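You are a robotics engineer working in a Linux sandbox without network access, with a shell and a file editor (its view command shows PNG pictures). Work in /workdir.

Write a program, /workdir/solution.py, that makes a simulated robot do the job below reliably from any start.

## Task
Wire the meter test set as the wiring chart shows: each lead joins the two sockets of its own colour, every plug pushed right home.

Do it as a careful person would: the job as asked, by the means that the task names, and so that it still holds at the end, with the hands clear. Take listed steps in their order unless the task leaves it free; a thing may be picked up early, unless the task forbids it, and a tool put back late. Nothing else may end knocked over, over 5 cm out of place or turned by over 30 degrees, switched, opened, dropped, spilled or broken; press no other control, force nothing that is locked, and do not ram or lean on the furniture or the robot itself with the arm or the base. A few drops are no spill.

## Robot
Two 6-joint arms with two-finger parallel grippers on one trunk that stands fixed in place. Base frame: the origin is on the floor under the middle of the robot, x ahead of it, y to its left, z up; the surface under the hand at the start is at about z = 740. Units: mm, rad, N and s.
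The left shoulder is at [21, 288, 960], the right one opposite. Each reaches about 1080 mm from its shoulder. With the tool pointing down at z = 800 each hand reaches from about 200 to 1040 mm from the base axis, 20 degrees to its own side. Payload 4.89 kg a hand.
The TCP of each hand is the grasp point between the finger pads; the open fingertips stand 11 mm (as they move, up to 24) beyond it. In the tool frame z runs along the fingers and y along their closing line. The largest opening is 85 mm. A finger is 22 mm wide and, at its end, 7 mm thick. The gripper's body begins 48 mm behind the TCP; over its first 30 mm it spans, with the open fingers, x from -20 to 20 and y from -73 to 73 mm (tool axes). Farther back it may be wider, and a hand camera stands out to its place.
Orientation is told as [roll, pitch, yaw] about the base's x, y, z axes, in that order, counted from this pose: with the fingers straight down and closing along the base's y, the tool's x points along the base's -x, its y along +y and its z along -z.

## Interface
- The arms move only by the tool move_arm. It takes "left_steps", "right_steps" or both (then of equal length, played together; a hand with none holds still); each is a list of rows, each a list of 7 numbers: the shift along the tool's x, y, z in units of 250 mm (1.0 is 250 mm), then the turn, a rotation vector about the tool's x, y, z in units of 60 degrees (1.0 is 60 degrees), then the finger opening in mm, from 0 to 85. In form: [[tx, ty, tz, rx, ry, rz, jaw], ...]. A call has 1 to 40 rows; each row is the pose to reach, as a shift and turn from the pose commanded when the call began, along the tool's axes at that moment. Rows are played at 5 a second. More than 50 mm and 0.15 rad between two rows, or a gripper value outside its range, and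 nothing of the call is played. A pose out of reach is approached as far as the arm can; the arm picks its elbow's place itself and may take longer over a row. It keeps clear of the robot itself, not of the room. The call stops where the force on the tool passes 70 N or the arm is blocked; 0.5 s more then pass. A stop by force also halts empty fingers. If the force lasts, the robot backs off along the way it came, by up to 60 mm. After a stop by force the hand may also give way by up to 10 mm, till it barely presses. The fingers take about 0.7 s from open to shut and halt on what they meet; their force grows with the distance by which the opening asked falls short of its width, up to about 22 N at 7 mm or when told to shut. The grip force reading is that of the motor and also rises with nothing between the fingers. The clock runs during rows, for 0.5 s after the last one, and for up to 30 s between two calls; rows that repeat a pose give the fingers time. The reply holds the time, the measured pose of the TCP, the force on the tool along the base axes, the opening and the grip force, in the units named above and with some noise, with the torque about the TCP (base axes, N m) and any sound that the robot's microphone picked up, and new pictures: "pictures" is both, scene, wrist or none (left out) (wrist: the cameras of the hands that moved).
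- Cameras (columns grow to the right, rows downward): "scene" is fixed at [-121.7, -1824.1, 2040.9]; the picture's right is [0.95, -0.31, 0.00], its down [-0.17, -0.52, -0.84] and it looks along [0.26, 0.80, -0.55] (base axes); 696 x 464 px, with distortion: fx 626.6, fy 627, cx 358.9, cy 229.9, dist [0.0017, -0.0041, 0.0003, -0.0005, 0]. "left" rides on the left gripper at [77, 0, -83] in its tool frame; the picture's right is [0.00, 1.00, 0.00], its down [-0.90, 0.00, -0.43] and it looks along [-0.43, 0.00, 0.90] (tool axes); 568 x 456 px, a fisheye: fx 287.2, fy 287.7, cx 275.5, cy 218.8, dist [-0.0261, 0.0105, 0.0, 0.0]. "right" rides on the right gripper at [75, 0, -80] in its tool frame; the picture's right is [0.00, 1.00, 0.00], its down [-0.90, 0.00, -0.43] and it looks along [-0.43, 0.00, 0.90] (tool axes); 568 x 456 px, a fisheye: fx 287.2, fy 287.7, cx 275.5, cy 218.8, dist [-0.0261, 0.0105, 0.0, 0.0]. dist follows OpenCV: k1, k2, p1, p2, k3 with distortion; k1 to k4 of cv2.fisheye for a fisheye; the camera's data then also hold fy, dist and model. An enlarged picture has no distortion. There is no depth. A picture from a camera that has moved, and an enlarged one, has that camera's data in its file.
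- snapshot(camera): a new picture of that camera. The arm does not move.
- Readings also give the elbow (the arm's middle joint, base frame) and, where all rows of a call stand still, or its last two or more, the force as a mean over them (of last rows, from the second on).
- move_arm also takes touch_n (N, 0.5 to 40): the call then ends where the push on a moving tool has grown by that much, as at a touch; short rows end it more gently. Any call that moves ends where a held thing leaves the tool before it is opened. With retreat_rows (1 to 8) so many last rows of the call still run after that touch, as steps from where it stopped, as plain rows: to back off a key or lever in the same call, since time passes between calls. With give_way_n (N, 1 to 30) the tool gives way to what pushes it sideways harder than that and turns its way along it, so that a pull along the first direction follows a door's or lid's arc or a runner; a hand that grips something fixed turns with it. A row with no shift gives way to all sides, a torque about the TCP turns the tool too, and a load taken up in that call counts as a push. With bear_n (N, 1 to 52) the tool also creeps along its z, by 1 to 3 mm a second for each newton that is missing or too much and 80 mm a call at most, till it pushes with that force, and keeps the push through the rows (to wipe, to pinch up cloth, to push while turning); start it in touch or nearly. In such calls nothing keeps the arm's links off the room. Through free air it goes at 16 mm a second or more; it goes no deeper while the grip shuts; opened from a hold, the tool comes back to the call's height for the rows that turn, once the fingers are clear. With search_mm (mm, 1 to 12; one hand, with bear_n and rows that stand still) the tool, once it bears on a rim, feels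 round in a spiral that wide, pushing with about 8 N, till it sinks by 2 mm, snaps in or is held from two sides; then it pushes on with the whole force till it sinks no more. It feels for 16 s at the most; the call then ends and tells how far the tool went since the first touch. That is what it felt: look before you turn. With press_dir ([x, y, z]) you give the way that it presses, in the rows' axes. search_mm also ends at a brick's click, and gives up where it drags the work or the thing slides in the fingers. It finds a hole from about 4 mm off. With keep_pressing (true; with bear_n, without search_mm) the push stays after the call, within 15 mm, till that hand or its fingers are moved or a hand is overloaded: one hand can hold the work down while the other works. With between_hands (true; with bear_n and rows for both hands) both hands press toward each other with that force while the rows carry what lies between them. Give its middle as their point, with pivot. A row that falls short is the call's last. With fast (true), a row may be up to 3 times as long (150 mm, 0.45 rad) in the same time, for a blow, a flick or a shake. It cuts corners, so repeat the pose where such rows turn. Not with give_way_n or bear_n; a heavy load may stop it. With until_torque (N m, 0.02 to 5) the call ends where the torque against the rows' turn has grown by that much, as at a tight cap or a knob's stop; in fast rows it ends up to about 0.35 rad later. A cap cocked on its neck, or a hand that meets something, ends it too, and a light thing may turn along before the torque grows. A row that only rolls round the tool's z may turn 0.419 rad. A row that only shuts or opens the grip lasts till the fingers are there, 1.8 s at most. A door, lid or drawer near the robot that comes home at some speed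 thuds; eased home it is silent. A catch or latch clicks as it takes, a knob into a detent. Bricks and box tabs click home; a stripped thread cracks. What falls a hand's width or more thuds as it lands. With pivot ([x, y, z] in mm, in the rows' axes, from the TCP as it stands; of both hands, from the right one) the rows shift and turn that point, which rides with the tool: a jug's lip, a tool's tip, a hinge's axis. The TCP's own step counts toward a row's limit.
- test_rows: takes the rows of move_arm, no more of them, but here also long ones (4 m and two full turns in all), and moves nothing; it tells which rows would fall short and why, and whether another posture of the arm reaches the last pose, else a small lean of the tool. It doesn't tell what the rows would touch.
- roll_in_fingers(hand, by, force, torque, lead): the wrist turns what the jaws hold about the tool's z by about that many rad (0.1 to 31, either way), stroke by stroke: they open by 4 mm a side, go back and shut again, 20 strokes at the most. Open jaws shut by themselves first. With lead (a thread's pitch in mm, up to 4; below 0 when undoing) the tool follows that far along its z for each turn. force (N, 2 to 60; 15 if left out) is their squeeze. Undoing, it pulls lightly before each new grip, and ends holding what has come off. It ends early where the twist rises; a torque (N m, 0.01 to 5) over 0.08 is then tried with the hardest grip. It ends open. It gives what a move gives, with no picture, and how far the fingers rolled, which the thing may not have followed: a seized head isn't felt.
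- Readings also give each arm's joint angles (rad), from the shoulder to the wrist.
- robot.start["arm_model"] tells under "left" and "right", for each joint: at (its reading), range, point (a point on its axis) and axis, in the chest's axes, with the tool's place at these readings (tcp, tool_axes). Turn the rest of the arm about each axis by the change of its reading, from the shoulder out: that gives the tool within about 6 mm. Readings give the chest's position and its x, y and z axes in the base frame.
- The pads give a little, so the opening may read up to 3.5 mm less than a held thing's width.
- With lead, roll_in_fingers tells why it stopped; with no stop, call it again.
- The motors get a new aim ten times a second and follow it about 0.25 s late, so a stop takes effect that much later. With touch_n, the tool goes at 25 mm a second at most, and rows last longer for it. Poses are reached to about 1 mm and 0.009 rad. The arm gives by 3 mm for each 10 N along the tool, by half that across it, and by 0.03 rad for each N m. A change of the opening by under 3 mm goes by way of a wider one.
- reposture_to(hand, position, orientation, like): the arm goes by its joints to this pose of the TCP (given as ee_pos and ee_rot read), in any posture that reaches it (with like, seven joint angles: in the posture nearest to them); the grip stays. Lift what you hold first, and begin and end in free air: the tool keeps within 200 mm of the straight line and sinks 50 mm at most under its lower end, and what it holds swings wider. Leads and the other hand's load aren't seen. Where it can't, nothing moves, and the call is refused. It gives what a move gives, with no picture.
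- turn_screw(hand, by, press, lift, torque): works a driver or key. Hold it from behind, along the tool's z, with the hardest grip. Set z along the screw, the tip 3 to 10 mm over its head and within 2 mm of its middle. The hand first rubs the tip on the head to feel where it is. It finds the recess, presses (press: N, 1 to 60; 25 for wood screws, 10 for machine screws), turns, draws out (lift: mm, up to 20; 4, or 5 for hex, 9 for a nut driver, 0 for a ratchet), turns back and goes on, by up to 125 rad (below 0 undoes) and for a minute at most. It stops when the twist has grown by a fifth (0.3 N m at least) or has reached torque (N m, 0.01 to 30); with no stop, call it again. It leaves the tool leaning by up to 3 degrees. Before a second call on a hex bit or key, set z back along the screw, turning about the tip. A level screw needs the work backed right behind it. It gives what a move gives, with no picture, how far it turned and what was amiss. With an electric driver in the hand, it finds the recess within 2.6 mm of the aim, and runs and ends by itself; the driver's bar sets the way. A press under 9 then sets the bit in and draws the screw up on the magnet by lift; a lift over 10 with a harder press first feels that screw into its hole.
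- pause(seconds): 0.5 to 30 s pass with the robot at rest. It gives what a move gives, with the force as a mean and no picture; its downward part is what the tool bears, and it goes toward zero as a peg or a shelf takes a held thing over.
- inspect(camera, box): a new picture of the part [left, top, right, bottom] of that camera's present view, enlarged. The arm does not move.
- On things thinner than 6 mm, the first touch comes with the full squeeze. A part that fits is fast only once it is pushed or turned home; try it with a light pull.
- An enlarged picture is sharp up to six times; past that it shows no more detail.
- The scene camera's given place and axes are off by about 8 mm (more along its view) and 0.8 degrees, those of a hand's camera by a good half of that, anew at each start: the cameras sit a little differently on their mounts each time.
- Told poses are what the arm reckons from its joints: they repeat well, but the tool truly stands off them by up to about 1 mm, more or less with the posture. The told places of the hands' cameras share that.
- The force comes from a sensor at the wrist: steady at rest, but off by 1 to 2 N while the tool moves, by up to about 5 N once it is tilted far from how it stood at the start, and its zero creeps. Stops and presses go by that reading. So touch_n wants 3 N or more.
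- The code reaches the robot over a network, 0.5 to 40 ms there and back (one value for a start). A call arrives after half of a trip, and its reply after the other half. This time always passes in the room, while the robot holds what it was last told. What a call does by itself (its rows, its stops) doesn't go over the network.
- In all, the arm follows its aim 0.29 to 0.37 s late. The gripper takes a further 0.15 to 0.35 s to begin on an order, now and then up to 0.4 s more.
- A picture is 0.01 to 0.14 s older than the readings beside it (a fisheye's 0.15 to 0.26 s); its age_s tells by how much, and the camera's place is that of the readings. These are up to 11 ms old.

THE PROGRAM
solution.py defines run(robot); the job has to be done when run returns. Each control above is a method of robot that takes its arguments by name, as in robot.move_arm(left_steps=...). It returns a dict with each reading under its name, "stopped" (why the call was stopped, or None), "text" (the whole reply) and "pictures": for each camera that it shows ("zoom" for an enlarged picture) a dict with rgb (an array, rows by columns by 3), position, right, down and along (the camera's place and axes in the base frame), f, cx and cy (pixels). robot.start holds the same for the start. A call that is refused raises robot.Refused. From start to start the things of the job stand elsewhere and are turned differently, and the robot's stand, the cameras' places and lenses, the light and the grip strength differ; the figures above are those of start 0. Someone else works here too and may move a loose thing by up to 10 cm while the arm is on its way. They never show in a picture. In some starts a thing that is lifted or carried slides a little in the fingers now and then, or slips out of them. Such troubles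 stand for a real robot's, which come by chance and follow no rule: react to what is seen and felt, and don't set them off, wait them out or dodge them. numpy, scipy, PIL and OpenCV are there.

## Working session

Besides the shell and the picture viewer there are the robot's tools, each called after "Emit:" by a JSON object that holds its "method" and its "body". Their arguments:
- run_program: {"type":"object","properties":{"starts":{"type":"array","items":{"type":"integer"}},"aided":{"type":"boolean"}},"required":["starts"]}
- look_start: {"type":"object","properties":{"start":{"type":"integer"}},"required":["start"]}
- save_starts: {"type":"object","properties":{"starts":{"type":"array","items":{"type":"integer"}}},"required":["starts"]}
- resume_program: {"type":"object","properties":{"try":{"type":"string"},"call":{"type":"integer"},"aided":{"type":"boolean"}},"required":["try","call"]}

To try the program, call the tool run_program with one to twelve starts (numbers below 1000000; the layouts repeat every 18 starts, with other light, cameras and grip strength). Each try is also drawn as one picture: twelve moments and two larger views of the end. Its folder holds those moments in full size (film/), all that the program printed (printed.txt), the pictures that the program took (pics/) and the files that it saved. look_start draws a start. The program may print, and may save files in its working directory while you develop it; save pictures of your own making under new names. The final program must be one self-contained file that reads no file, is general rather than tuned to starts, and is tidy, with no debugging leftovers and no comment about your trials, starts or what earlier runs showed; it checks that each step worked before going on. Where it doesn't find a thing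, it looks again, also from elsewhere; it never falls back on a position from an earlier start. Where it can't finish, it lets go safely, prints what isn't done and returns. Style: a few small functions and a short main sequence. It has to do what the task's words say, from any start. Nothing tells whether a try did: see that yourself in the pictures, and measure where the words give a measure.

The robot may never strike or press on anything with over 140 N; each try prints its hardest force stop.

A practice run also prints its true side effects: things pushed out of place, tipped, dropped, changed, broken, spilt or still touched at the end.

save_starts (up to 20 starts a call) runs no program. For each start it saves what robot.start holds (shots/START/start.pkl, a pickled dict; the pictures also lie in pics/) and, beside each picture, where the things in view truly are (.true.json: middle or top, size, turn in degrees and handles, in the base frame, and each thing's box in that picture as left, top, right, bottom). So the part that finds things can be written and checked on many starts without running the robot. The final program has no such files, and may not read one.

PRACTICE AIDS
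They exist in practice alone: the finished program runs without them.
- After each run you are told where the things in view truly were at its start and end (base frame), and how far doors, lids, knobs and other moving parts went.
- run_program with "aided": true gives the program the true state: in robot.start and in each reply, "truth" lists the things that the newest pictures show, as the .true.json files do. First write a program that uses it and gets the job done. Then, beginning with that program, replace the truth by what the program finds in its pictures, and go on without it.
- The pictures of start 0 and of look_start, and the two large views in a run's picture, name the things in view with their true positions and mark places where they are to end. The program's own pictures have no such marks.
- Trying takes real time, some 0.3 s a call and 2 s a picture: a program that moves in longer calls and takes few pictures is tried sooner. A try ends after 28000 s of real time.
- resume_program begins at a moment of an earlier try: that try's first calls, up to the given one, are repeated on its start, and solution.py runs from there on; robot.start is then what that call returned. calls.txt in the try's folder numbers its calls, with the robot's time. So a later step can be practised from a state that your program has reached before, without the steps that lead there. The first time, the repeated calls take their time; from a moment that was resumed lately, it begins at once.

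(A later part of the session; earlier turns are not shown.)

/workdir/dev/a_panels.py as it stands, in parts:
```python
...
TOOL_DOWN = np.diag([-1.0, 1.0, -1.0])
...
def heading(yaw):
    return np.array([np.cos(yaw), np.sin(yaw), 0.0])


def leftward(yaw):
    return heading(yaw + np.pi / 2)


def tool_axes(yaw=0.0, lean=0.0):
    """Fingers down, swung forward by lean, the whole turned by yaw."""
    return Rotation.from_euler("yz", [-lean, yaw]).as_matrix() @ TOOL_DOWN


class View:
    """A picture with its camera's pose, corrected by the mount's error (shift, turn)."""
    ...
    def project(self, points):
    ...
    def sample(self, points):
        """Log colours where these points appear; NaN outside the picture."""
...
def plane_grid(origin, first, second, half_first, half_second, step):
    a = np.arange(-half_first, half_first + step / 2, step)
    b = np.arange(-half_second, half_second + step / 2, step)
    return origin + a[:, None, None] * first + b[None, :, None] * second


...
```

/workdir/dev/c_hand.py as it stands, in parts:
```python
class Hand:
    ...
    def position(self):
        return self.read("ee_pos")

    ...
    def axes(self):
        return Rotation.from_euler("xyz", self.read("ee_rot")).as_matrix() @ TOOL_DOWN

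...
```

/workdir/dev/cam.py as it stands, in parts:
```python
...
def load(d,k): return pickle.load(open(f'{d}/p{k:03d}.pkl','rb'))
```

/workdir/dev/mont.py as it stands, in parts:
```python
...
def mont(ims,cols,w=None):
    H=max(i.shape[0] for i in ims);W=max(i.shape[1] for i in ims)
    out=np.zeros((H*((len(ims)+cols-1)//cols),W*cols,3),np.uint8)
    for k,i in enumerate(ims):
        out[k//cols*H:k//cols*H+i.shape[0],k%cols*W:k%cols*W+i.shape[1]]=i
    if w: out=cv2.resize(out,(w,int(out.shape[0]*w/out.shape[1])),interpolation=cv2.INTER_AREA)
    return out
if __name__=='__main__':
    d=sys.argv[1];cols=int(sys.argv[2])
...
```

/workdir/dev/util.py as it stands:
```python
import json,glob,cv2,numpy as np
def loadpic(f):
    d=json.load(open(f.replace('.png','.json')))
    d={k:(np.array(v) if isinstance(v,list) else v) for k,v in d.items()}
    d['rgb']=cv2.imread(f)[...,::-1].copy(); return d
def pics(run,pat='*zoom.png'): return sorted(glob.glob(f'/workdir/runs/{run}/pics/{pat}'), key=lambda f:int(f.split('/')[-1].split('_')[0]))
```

View /workdir/v/m.png

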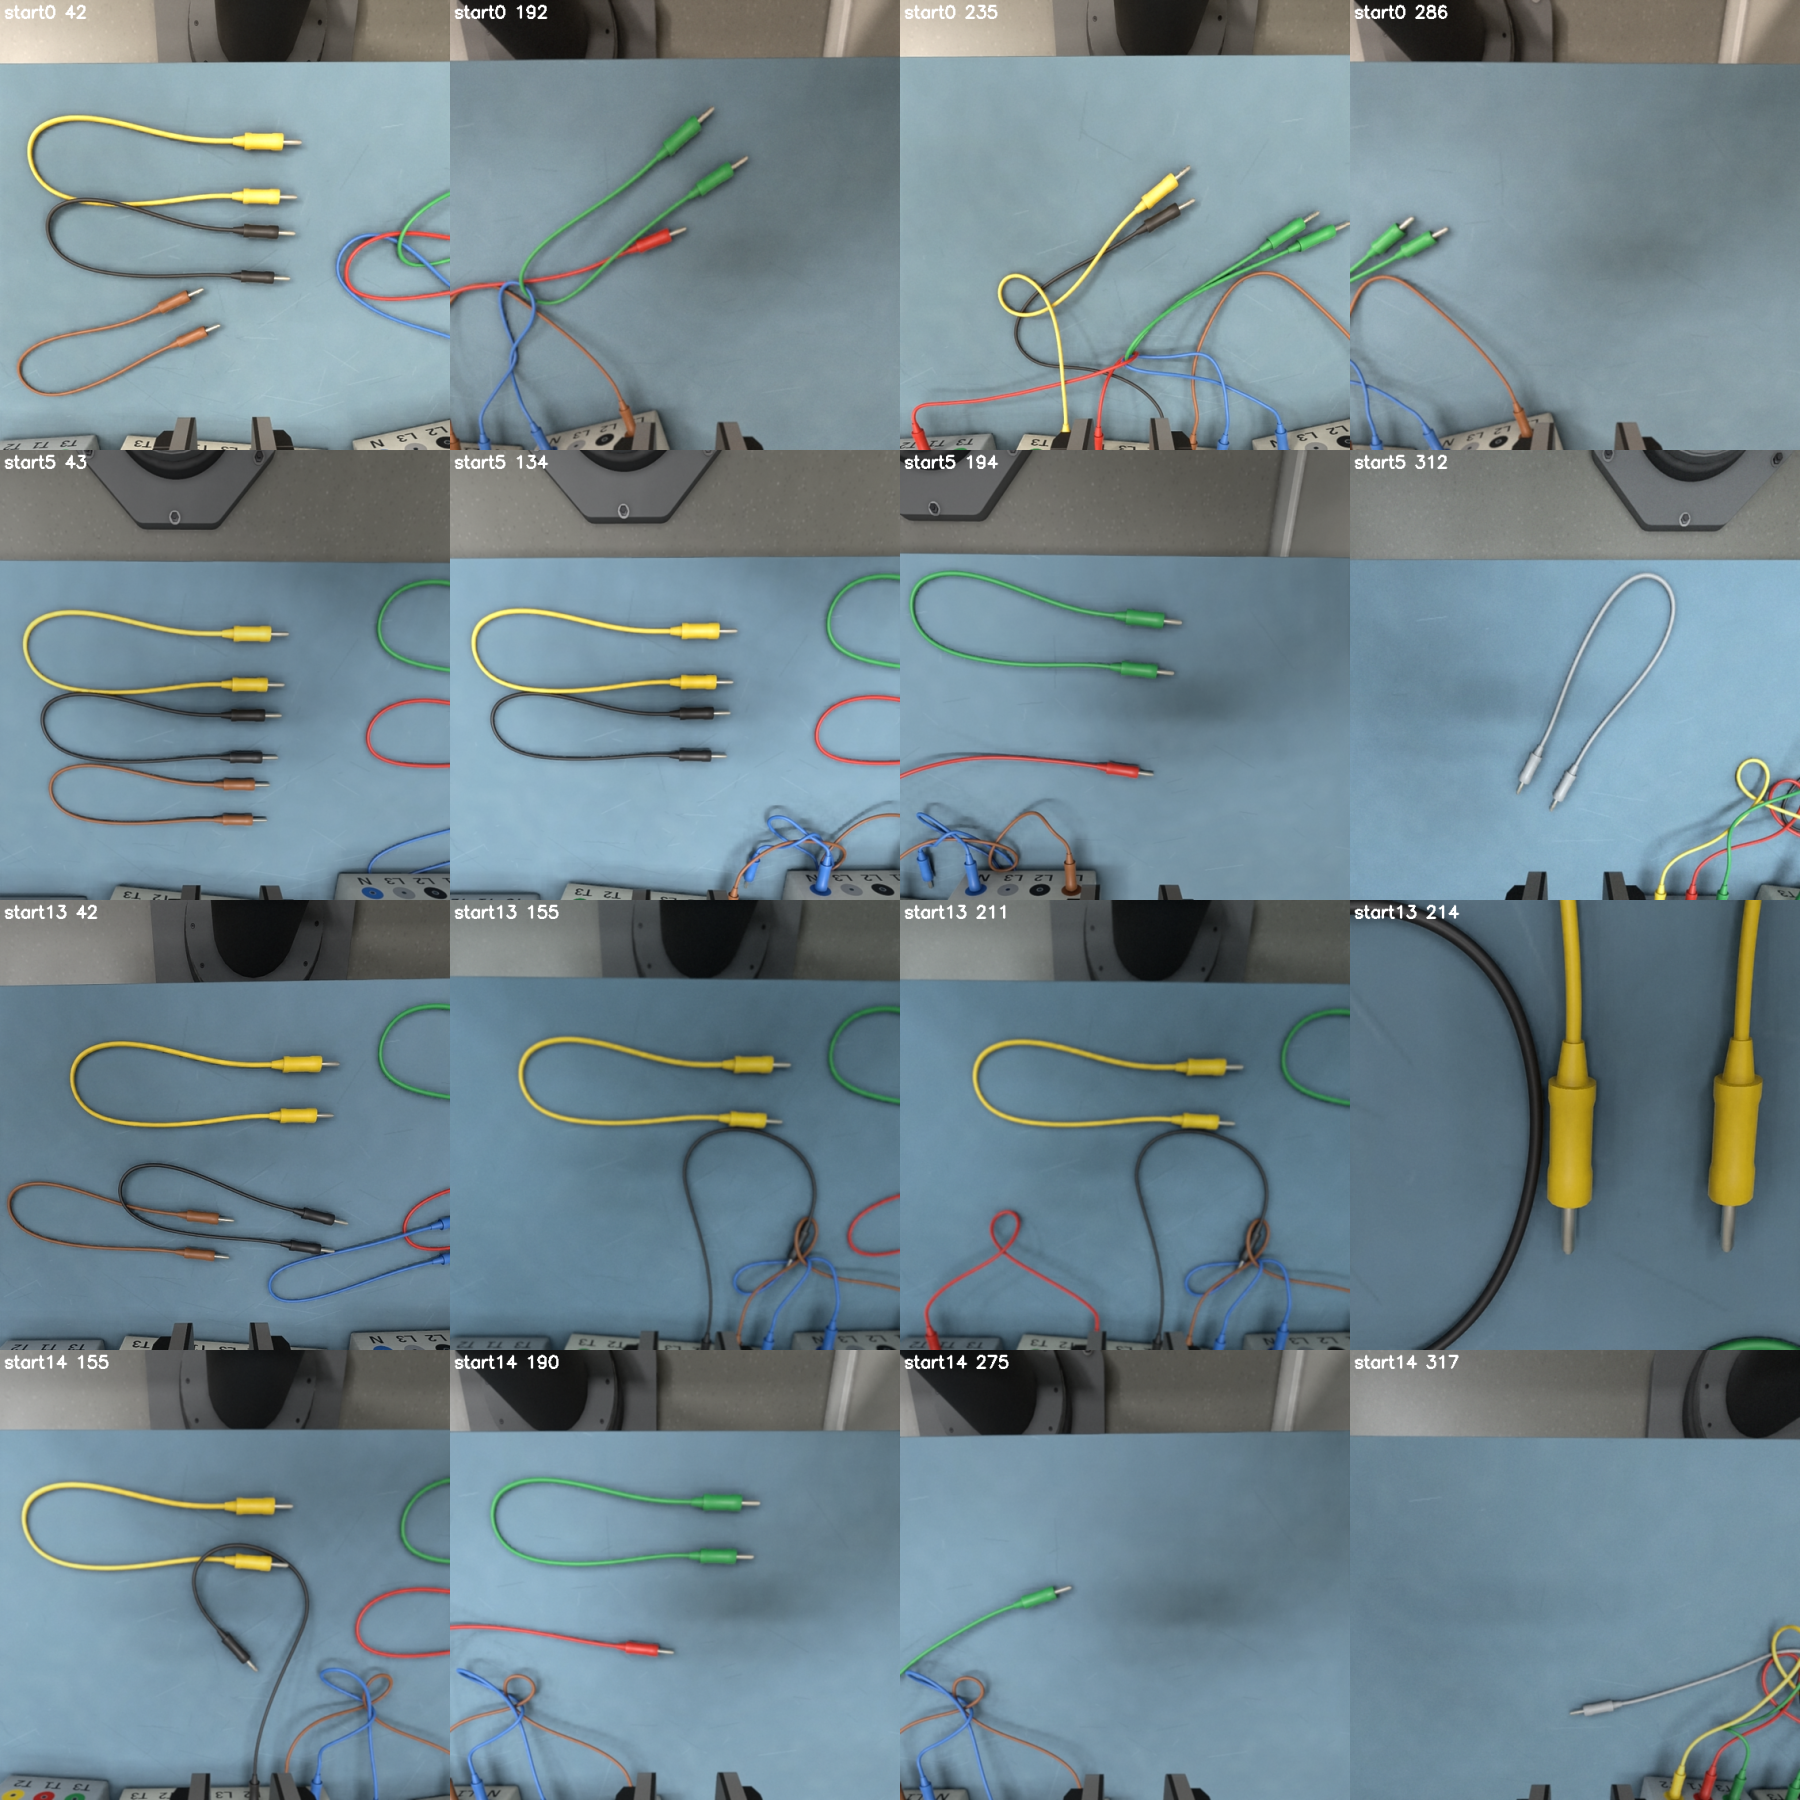

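```bash
cd /workdir && python3 - <<'EOF'
import sys; sys.path.insert(0,'dev')
from util import *; from mont import mont
ims=[]
for run,ks in (('008_start0',[99,142,223,244,256,335]),('008_start5',[99,122,126,148,224,321]),('008_start13',[52,121,125,142,239,281]),('008_start14',[142,178,221,225,263,325])):
    for k in ks:
        f=f'runs/{run}/pics/{k:03d}_zoom.png'; i=cv2.imread(f); cv2.putText(i,f'{run[4:]} {k}',(5,32),0,1.0,(255,255,255),2); ims.append(i)
cv2.imwrite('v/m.png',mont(ims,6,1980))
EOF
```

```text
(no output)
```

View /workdir/v/m.png

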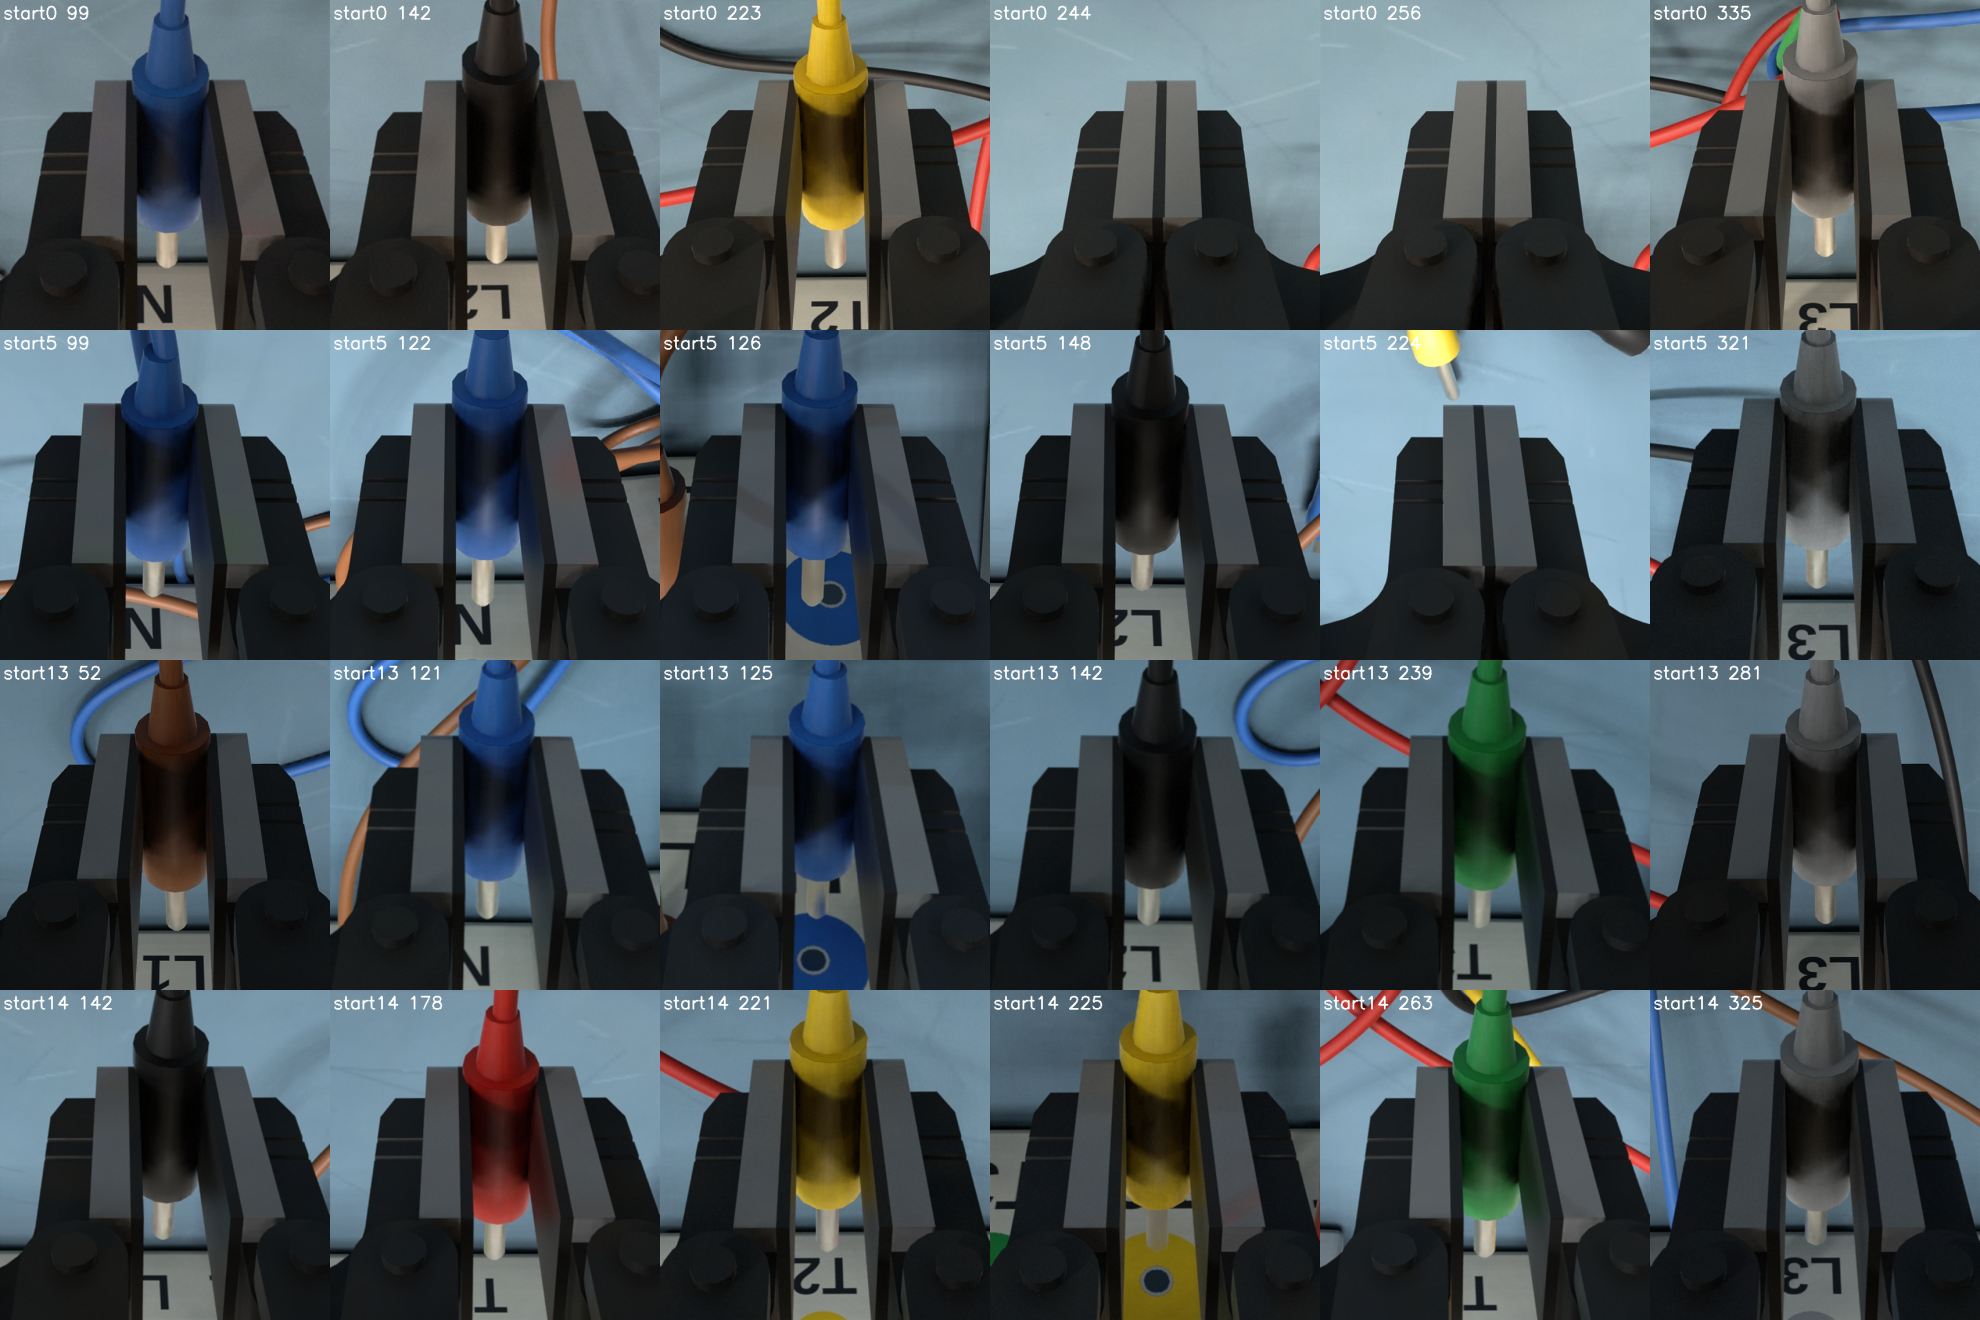

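```bash
cd /workdir
python3 -c "
import json;d=json.load(open('shots/3/pics/000_left.true.json'));print(str(d)[:700])"; cat > dev/t5.py <<'EOF'
import sys,pickle; sys.path.insert(0,'/workdir/dev')
from util import *; from mont import mont
from a_panels import *
ims=[]
for run,k,hand in (('008_start14',299,'right'),('008_start13',214,'right')):
    cal=pickle.load(open(f'runs/{run}/cal.pkl','rb'))
    p=loadpic(f'runs/{run}/pics/{k:03d}_zoom.png'); print({a:b for a,b in p.items() if a!='rgb'})
    v=View(p,cal[hand]['mount'])
    c=v.position+v.axes[:,2]*(746-v.position[2])/v.axes[2,2]
    yaw=np.arctan2(v.axes[1,2],v.axes[0,2])
    g=plane_grid(c+heading(yaw)*5,leftward(yaw),heading(yaw),14,45,0.05)
    im=np.uint8(np.clip(np.exp(np.nan_to_num(v.sample(g)))-20,0,255))[...,::-1].copy()
    for x in range(0,1801,100): cv2.line(im,(x,0),(x,25),(0,0,255),1)
    for y in range(0,561,20): cv2.line(im,(0,y),(15,y),(0,0,255),1)
    ims.append(im)
cv2.imwrite('v/m.png',mont(ims,1))
EOF
python3 dev/t5.py
```

```text
{'time_s': 0.0, 'things': [{'name': 'brown test lead', 'centre': [448.0, -148.0, 744.0], 'corners': [[420.0, -219.0, 744.0], [458.0, -223.0, 742.0], [477.0, -56.0, 746.0], [436.0, -55.0, 746.0]], 'top_z': 746.0, 'box': [47, 66, 145, 131]}, {'name': 'brown test plug', 'centre': [437.0, -27.0, 746.0], 'size': [12.0, 12.0, 58.0], 'yaw': -3.0, 'tilt': 90, 'foot_top_z': [737.0, 754.0], 'box': [135, 75, 175, 91]}, {'name': 'brown test plug', 'centre': [478.0, -28.0, 746.0], 'size': [12.0, 12.0, 58.0], 'yaw': -3.0, 'tilt': 90, 'foot_top_z': [738.0, 754.0], 'box': [137, 104, 175, 117]}, {'name': 'black test lead', 'centre': [383.0, -150.0, 744.0], 'corners': [[358.0, -222.0, 745.0], [396.0, -224.0, 
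{'position': array([ 434.1, -493.1,  960.5]), 'right': array([-0.3376,  0.9413,  0.0039]), 'down': array([0.7816, 0.278 , 0.5584]), 'along': array([ 0.5245,  0.1915, -0.8296]), 'f': 1083.5, 'cx': 279.3, 'cy': 526.8, 'age_s': 0.208}
{'position': array([345.4, -72.3, 960.1]), 'right': array([-1.    ,  0.0061,  0.0047]), 'down': array([0.0076, 0.833 , 0.5531]), 'along': array([-5.000e-04,  5.531e-01, -8.331e-01]), 'f': 1160.6, 'cx': 295.2, 'cy': 546.5, 'age_s': 0.24}
```

View /workdir/v/m.png

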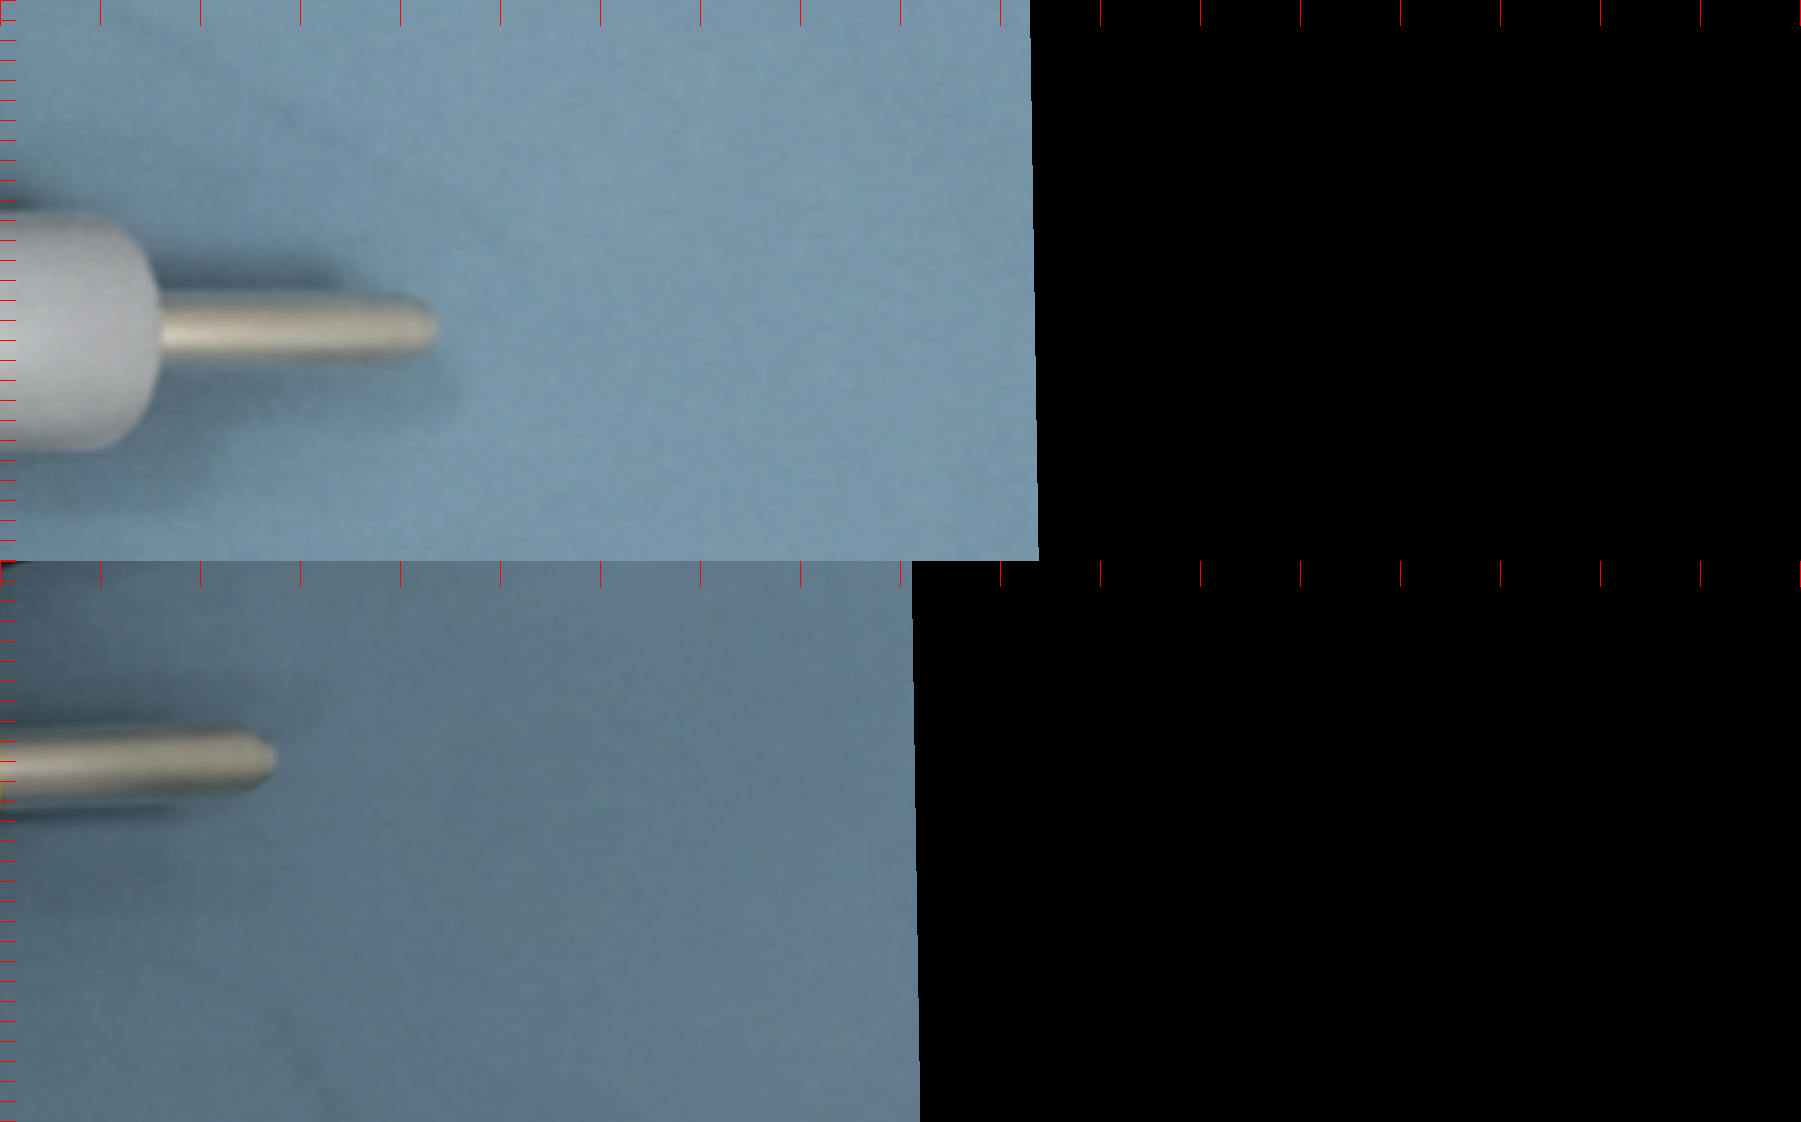

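```bash
cd /workdir && sed -i 's/c+heading(yaw)\*5,leftward(yaw),heading(yaw),14,45,0.05/c-heading(yaw)*(48 if k==299 else 56)+leftward(yaw)*(2 if k==299 else -4),leftward(yaw),heading(yaw),10,40,0.05/; s/; print({a:b.*$//' dev/t5.py && python3 dev/t5.py
```

```text
(no output)
```

View /workdir/v/m.png

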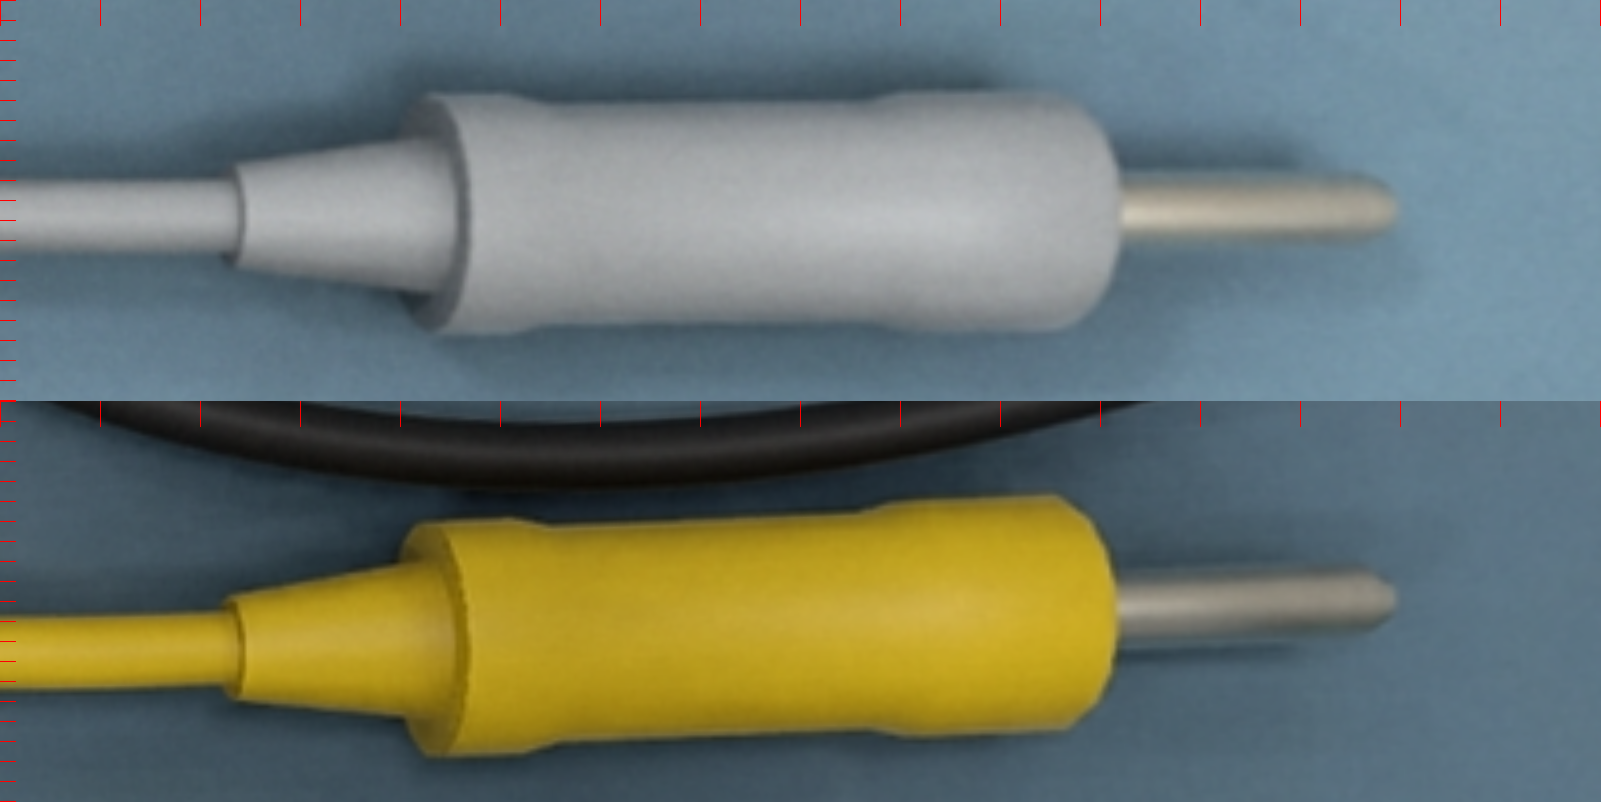

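```bash
cd /workdir
cat > dev/t6.py <<'EOF'
import sys,pickle,time; sys.path.insert(0,'/workdir/dev')
from util import *; from mont import mont
from a_panels import *
np.set_printoptions(precision=2,suppress=True,linewidth=200)

def plug_outline():
    """Points on the plug's edges as seen from above and behind, each with a second one a step along the edge."""
    lines = [np.linspace([t0, side * r0, 0], [t1, side * r1, 0], count)
             for t0, r0, t1, r1, count in ((-25.5, 2.6, -21, 3.2, 6), (-15.5, 6, -12.5, 6, 5), (9, 6, 15.5, 6, 7), (23, 2, 30, 2, 7))
             for side in (-1, 1)]
    for t, r, sweep, count in ((-26, 2.5, 1.2, 6), (-16, 6, 2.3, 25), (16, 6, 1.3, 19), (31.6, 1.3, 1.0, 9)):
        angles = np.linspace(-sweep, sweep, count)
        lines.append(np.c_[np.full(count, t), r * np.sin(angles), r * np.cos(angles)])
    return np.concatenate([l[:-1] for l in lines]), np.concatenate([l[1:] for l in lines])

def fit_plug(view, middle, axes, spread, blurs=(0.8,0.6,0.4,0.3,0.2,0.15,0.12,0.1,0.1), n=1500):
    """spread: along, sideways, up, pitch, yaw"""
    first, second = plug_outline()
    local = (first+second)/2
    step = view.project(middle + second @ axes.T) - view.project(middle + first @ axes.T)
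    nx, ny = (step[:, ::-1] * [1, -1] / np.linalg.norm(step, axis=1, keepdims=True)).T
    weights = np.float32([nx*nx, 2*nx*ny, ny*ny]).T
    scale = view.focal[0] / ((middle - view.position) @ view.axes[:, 2])
    log = np.log(view.picture['rgb'].astype(np.float32)+20)
    rng = np.random.default_rng(0)
    mean, cov = np.zeros(5), np.diag(np.square(spread))
    for blur in blurs:
        sigma = max(blur*scale, 1.0)
        smooth = cv2.GaussianBlur(log, (0,0), sigma) * sigma
        gy, gx = np.gradient(smooth, axis=(0,1))
        J = np.dstack([(gx*gx).sum(2), (gx*gy).sum(2), (gy*gy).sum(2)])
        x = rng.multivariate_normal(mean, cov, n)
        R = Rotation.from_euler('yz', x[:,3:]).as_matrix()
        pts = middle + (local @ R.transpose(0,2,1) + x[:,None,:3]) @ axes.T
        e = cv2.remap(J, np.float32(view.project(pts)), None, cv2.INTER_LINEAR)
        m = np.sqrt(np.maximum((e*weights).sum(2),0))
        score = (m/(m+0.15)).mean(1)
        elite = x[np.argsort(score)[-40:]]
        mean, cov = elite.mean(0), np.cov(elite.T)*2
    R = Rotation.from_euler('yz', mean[3:]).as_matrix()
    return mean, score.max(), middle + (local @ R.T + mean[:3]) @ axes.T

if __name__=='__main__':
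  ims=[]
  for run in sys.argv[1:]:
    cal=pickle.load(open(f'runs/{run}/cal.pkl','rb'))
    lines=[l for l in open(f'runs/{run}/printed.txt',errors='ignore') if l.startswith('  carried')]
    st=pickle.load(open(f'shots/{run.split("start")[1]}/start.pkl','rb'))
    cs=[f for f in pics(run) if (lambda d:(897<d['position'][2]<930 or 860<d['position'][2]<890) and d['f']>1500)(json.load(open(f.replace('.png','.json'))))]
    i=-1
    for f in cs:
        p=loadpic(f)
        if p['position'][2]>897: i+=1
        hand='left' if lines[i].split()[1]=='l' else 'right'
        cam=View(st['pictures'][hand]); A0=Rotation.from_euler('xyz',st[hand+'_ee_rot']).as_matrix()@TOOL_DOWN
        cp=(cam.position-st[hand+'_ee_pos'])@A0; ca=A0.T@cam.axes
        told=View(p); A=told.axes@ca.T; tcp=told.position-A@cp
        v=View(p,cal[hand]['mount'])
        PA=A@tool_axes(0,0.15).T
        mid=tcp+A@[0,0,20.5]+PA[:,0]*3
        t=time.time(); x,s,pts=fit_plug(v,mid,PA,[3,0.7,2,0.08,0.02])
        print(f.split('/')[-1][:3],hand[0],'c' if p['position'][2]>897 else '   i',x[:3],np.degrees(x[3:]),round(float(s),2),'tip',np.round([x[0],x[1]+32*x[4],x[2]-32*x[3]],1))
        im=p['rgb'][...,::-1].copy()
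        for u in v.project(pts): cv2.circle(im,(int(u[0]*16),int(u[1]*16)),24,(0,255,255),-1,cv2.LINE_AA,4)
        cv2.putText(im,f.split('/')[-1][:3],(5,32),0,1.0,(255,255,255),2)
        ims.append(im[:,170:400])
  print(time.time()-t)
  cv2.imwrite('v/m.png',mont(ims,9,2000))
EOF
python3 dev/t6.py 008_start14
```

```text
Traceback (most recent call last):
  File "/workdir/dev/t6.py", line 67, in <module>
    print(time.time()-t)
                      ^
NameError: name 't' is not defined. Did you mean: 'st'?
```

View /workdir/v/m.png

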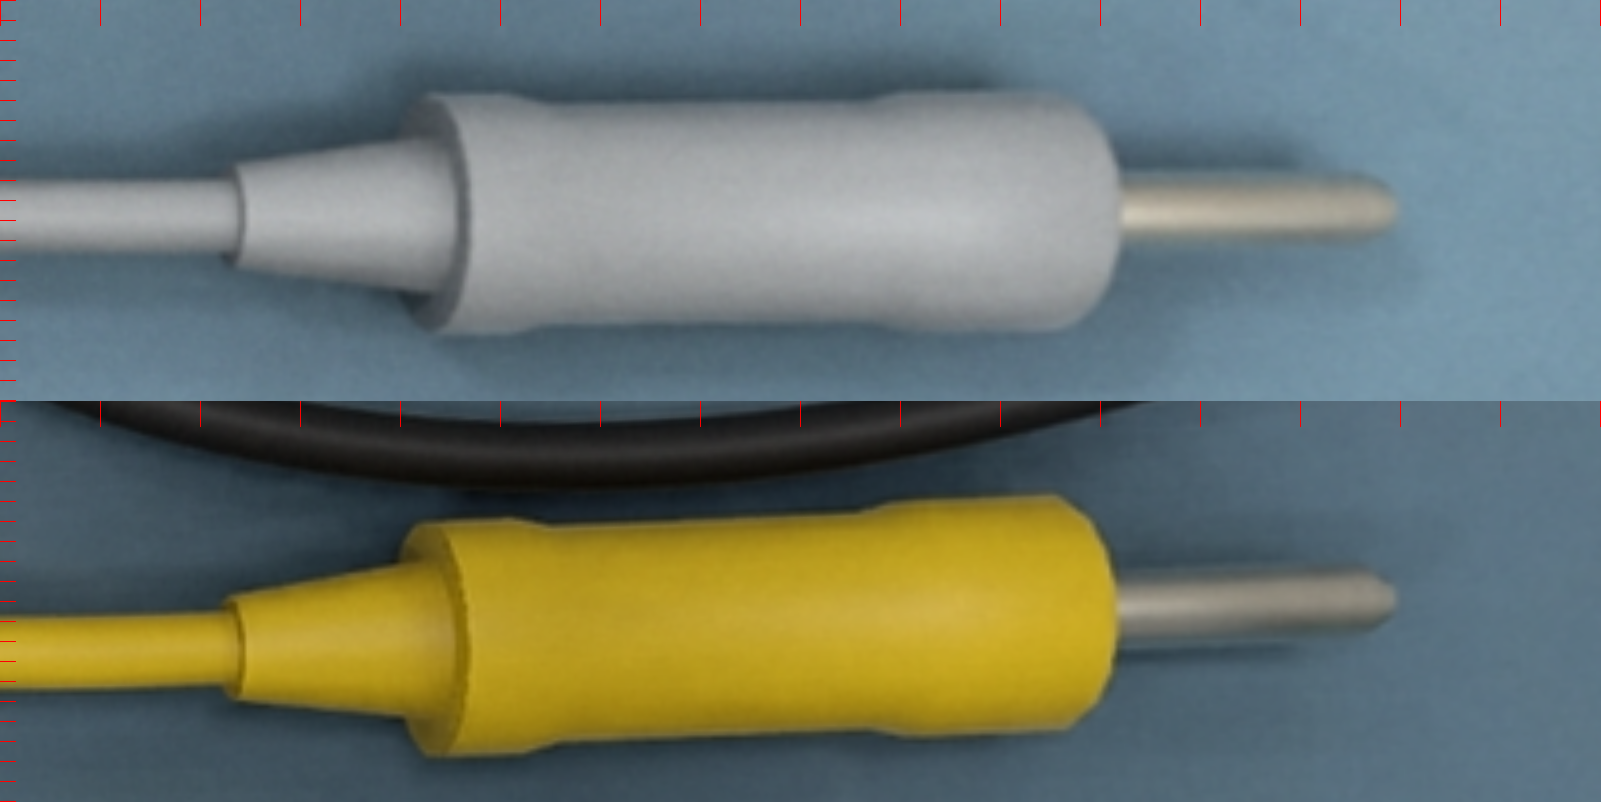

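```bash
cd /workdir && sed -i "s/(897<d\['position'\]\[2\]<930 or 860<d\['position'\]\[2\]<890) and d\['f'\]>1500/d['position'][2]<912 and d['f']>1000/" dev/t6.py && python3 dev/t6.py 008_start14
```

```text
052 r c [-2.09  0.04  0.08] [-3.87  0.43] 0.43 tip [-2.1  0.3  2.2]
056 r    i [ 0.72  0.02 -4.01] [-0.44  0.08] 0.42 tip [ 0.7  0.1 -3.8]
076 l c [-2.23  1.04 -1.54] [ 0.58 -0.39] 0.43 tip [-2.2  0.8 -1.9]
080 l    i [-1.9   1.04 -1.6 ] [-0.4  -0.54] 0.4 tip [-1.9  0.7 -1.4]
098 l c [-0.18  0.92 -1.48] [ 0.08 -0.61] 0.43 tip [-0.2  0.6 -1.5]
103 l    i [ 0.1   1.04 -1.87] [-0.07 -0.48] 0.38 tip [ 0.1  0.8 -1.8]
121 l c [ 0.06  1.02 -1.74] [ 0.34 -0.43] 0.44 tip [ 0.1  0.8 -1.9]
125 l    i [ 0.17  1.02 -1.92] [ 0.55 -0.59] 0.39 tip [ 0.2  0.7 -2.2]
142 l c [-1.17  1.04 -4.15] [ 0.4  -0.44] 0.5 tip [-1.2  0.8 -4.4]
147 l    i [-1.03  1.02 -3.7 ] [-1.15 -0.75] 0.45 tip [-1.   0.6 -3.1]
178 l c [ 1.19  1.08 -1.5 ] [ 0.02 -0.17] 0.44 tip [ 1.2  1.  -1.5]
182 l    i [ 0.96  1.14 -1.02] [-0.49  0.08] 0.43 tip [ 1.   1.2 -0.7]
200 r c [-0.79  0.02 -3.07] [-0.33  0.12] 0.47 tip [-0.8  0.1 -2.9]
204 r    i [-0.11  0.05 -3.58] [-0.65  0.2 ] 0.47 tip [-0.1  0.2 -3.2]
221 r c [-1.07  0.07 -4.09] [-4.37  0.15] 0.47 tip [-1.1  0.1 -1.7]
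225 r    i [-1.   -0.08 -4.02] [-4.77 -0.36] 0.45 tip [-1.  -0.3 -1.4]
241 r c [-0.16  0.03 -3.19] [-0.54  0.33] 0.43 tip [-0.2  0.2 -2.9]
246 r    i [-0.27 -0.14 -2.91] [-0.73 -0.06] 0.44 tip [-0.3 -0.2 -2.5]
263 l c [-0.4   1.02 -1.14] [-0.18 -0.12] 0.44 tip [-0.4  1.  -1. ]
267 l    i [-0.18  1.12 -1.  ] [-1.14 -0.01] 0.43 tip [-0.2  1.1 -0.4]
285 r c [-0.46  0.1  -2.06] [-0.97  0.5 ] 0.46 tip [-0.5  0.4 -1.5]
289 r    i [-0.06  0.09 -2.16] [-1.91  0.35] 0.42 tip [-0.1  0.3 -1.1]
305 r c [ 0.66 -0.49  1.34] [1.69 1.41] 0.37 tip [0.7 0.3 0.4]
309 r    i [ 3.13 -1.8  -0.32] [21.06 -3.5 ] 0.35 tip [  3.1  -3.8 -12.1]
325 r c [-9.35 -0.07  7.74] [1.91 0.45] 0.36 tip [-9.3  0.2  6.7]
330 r    i [ 9.43 -0.95  8.27] [13.61  2.18] 0.35 tip [9.4 0.3 0.7]
0.6209220886230469
```

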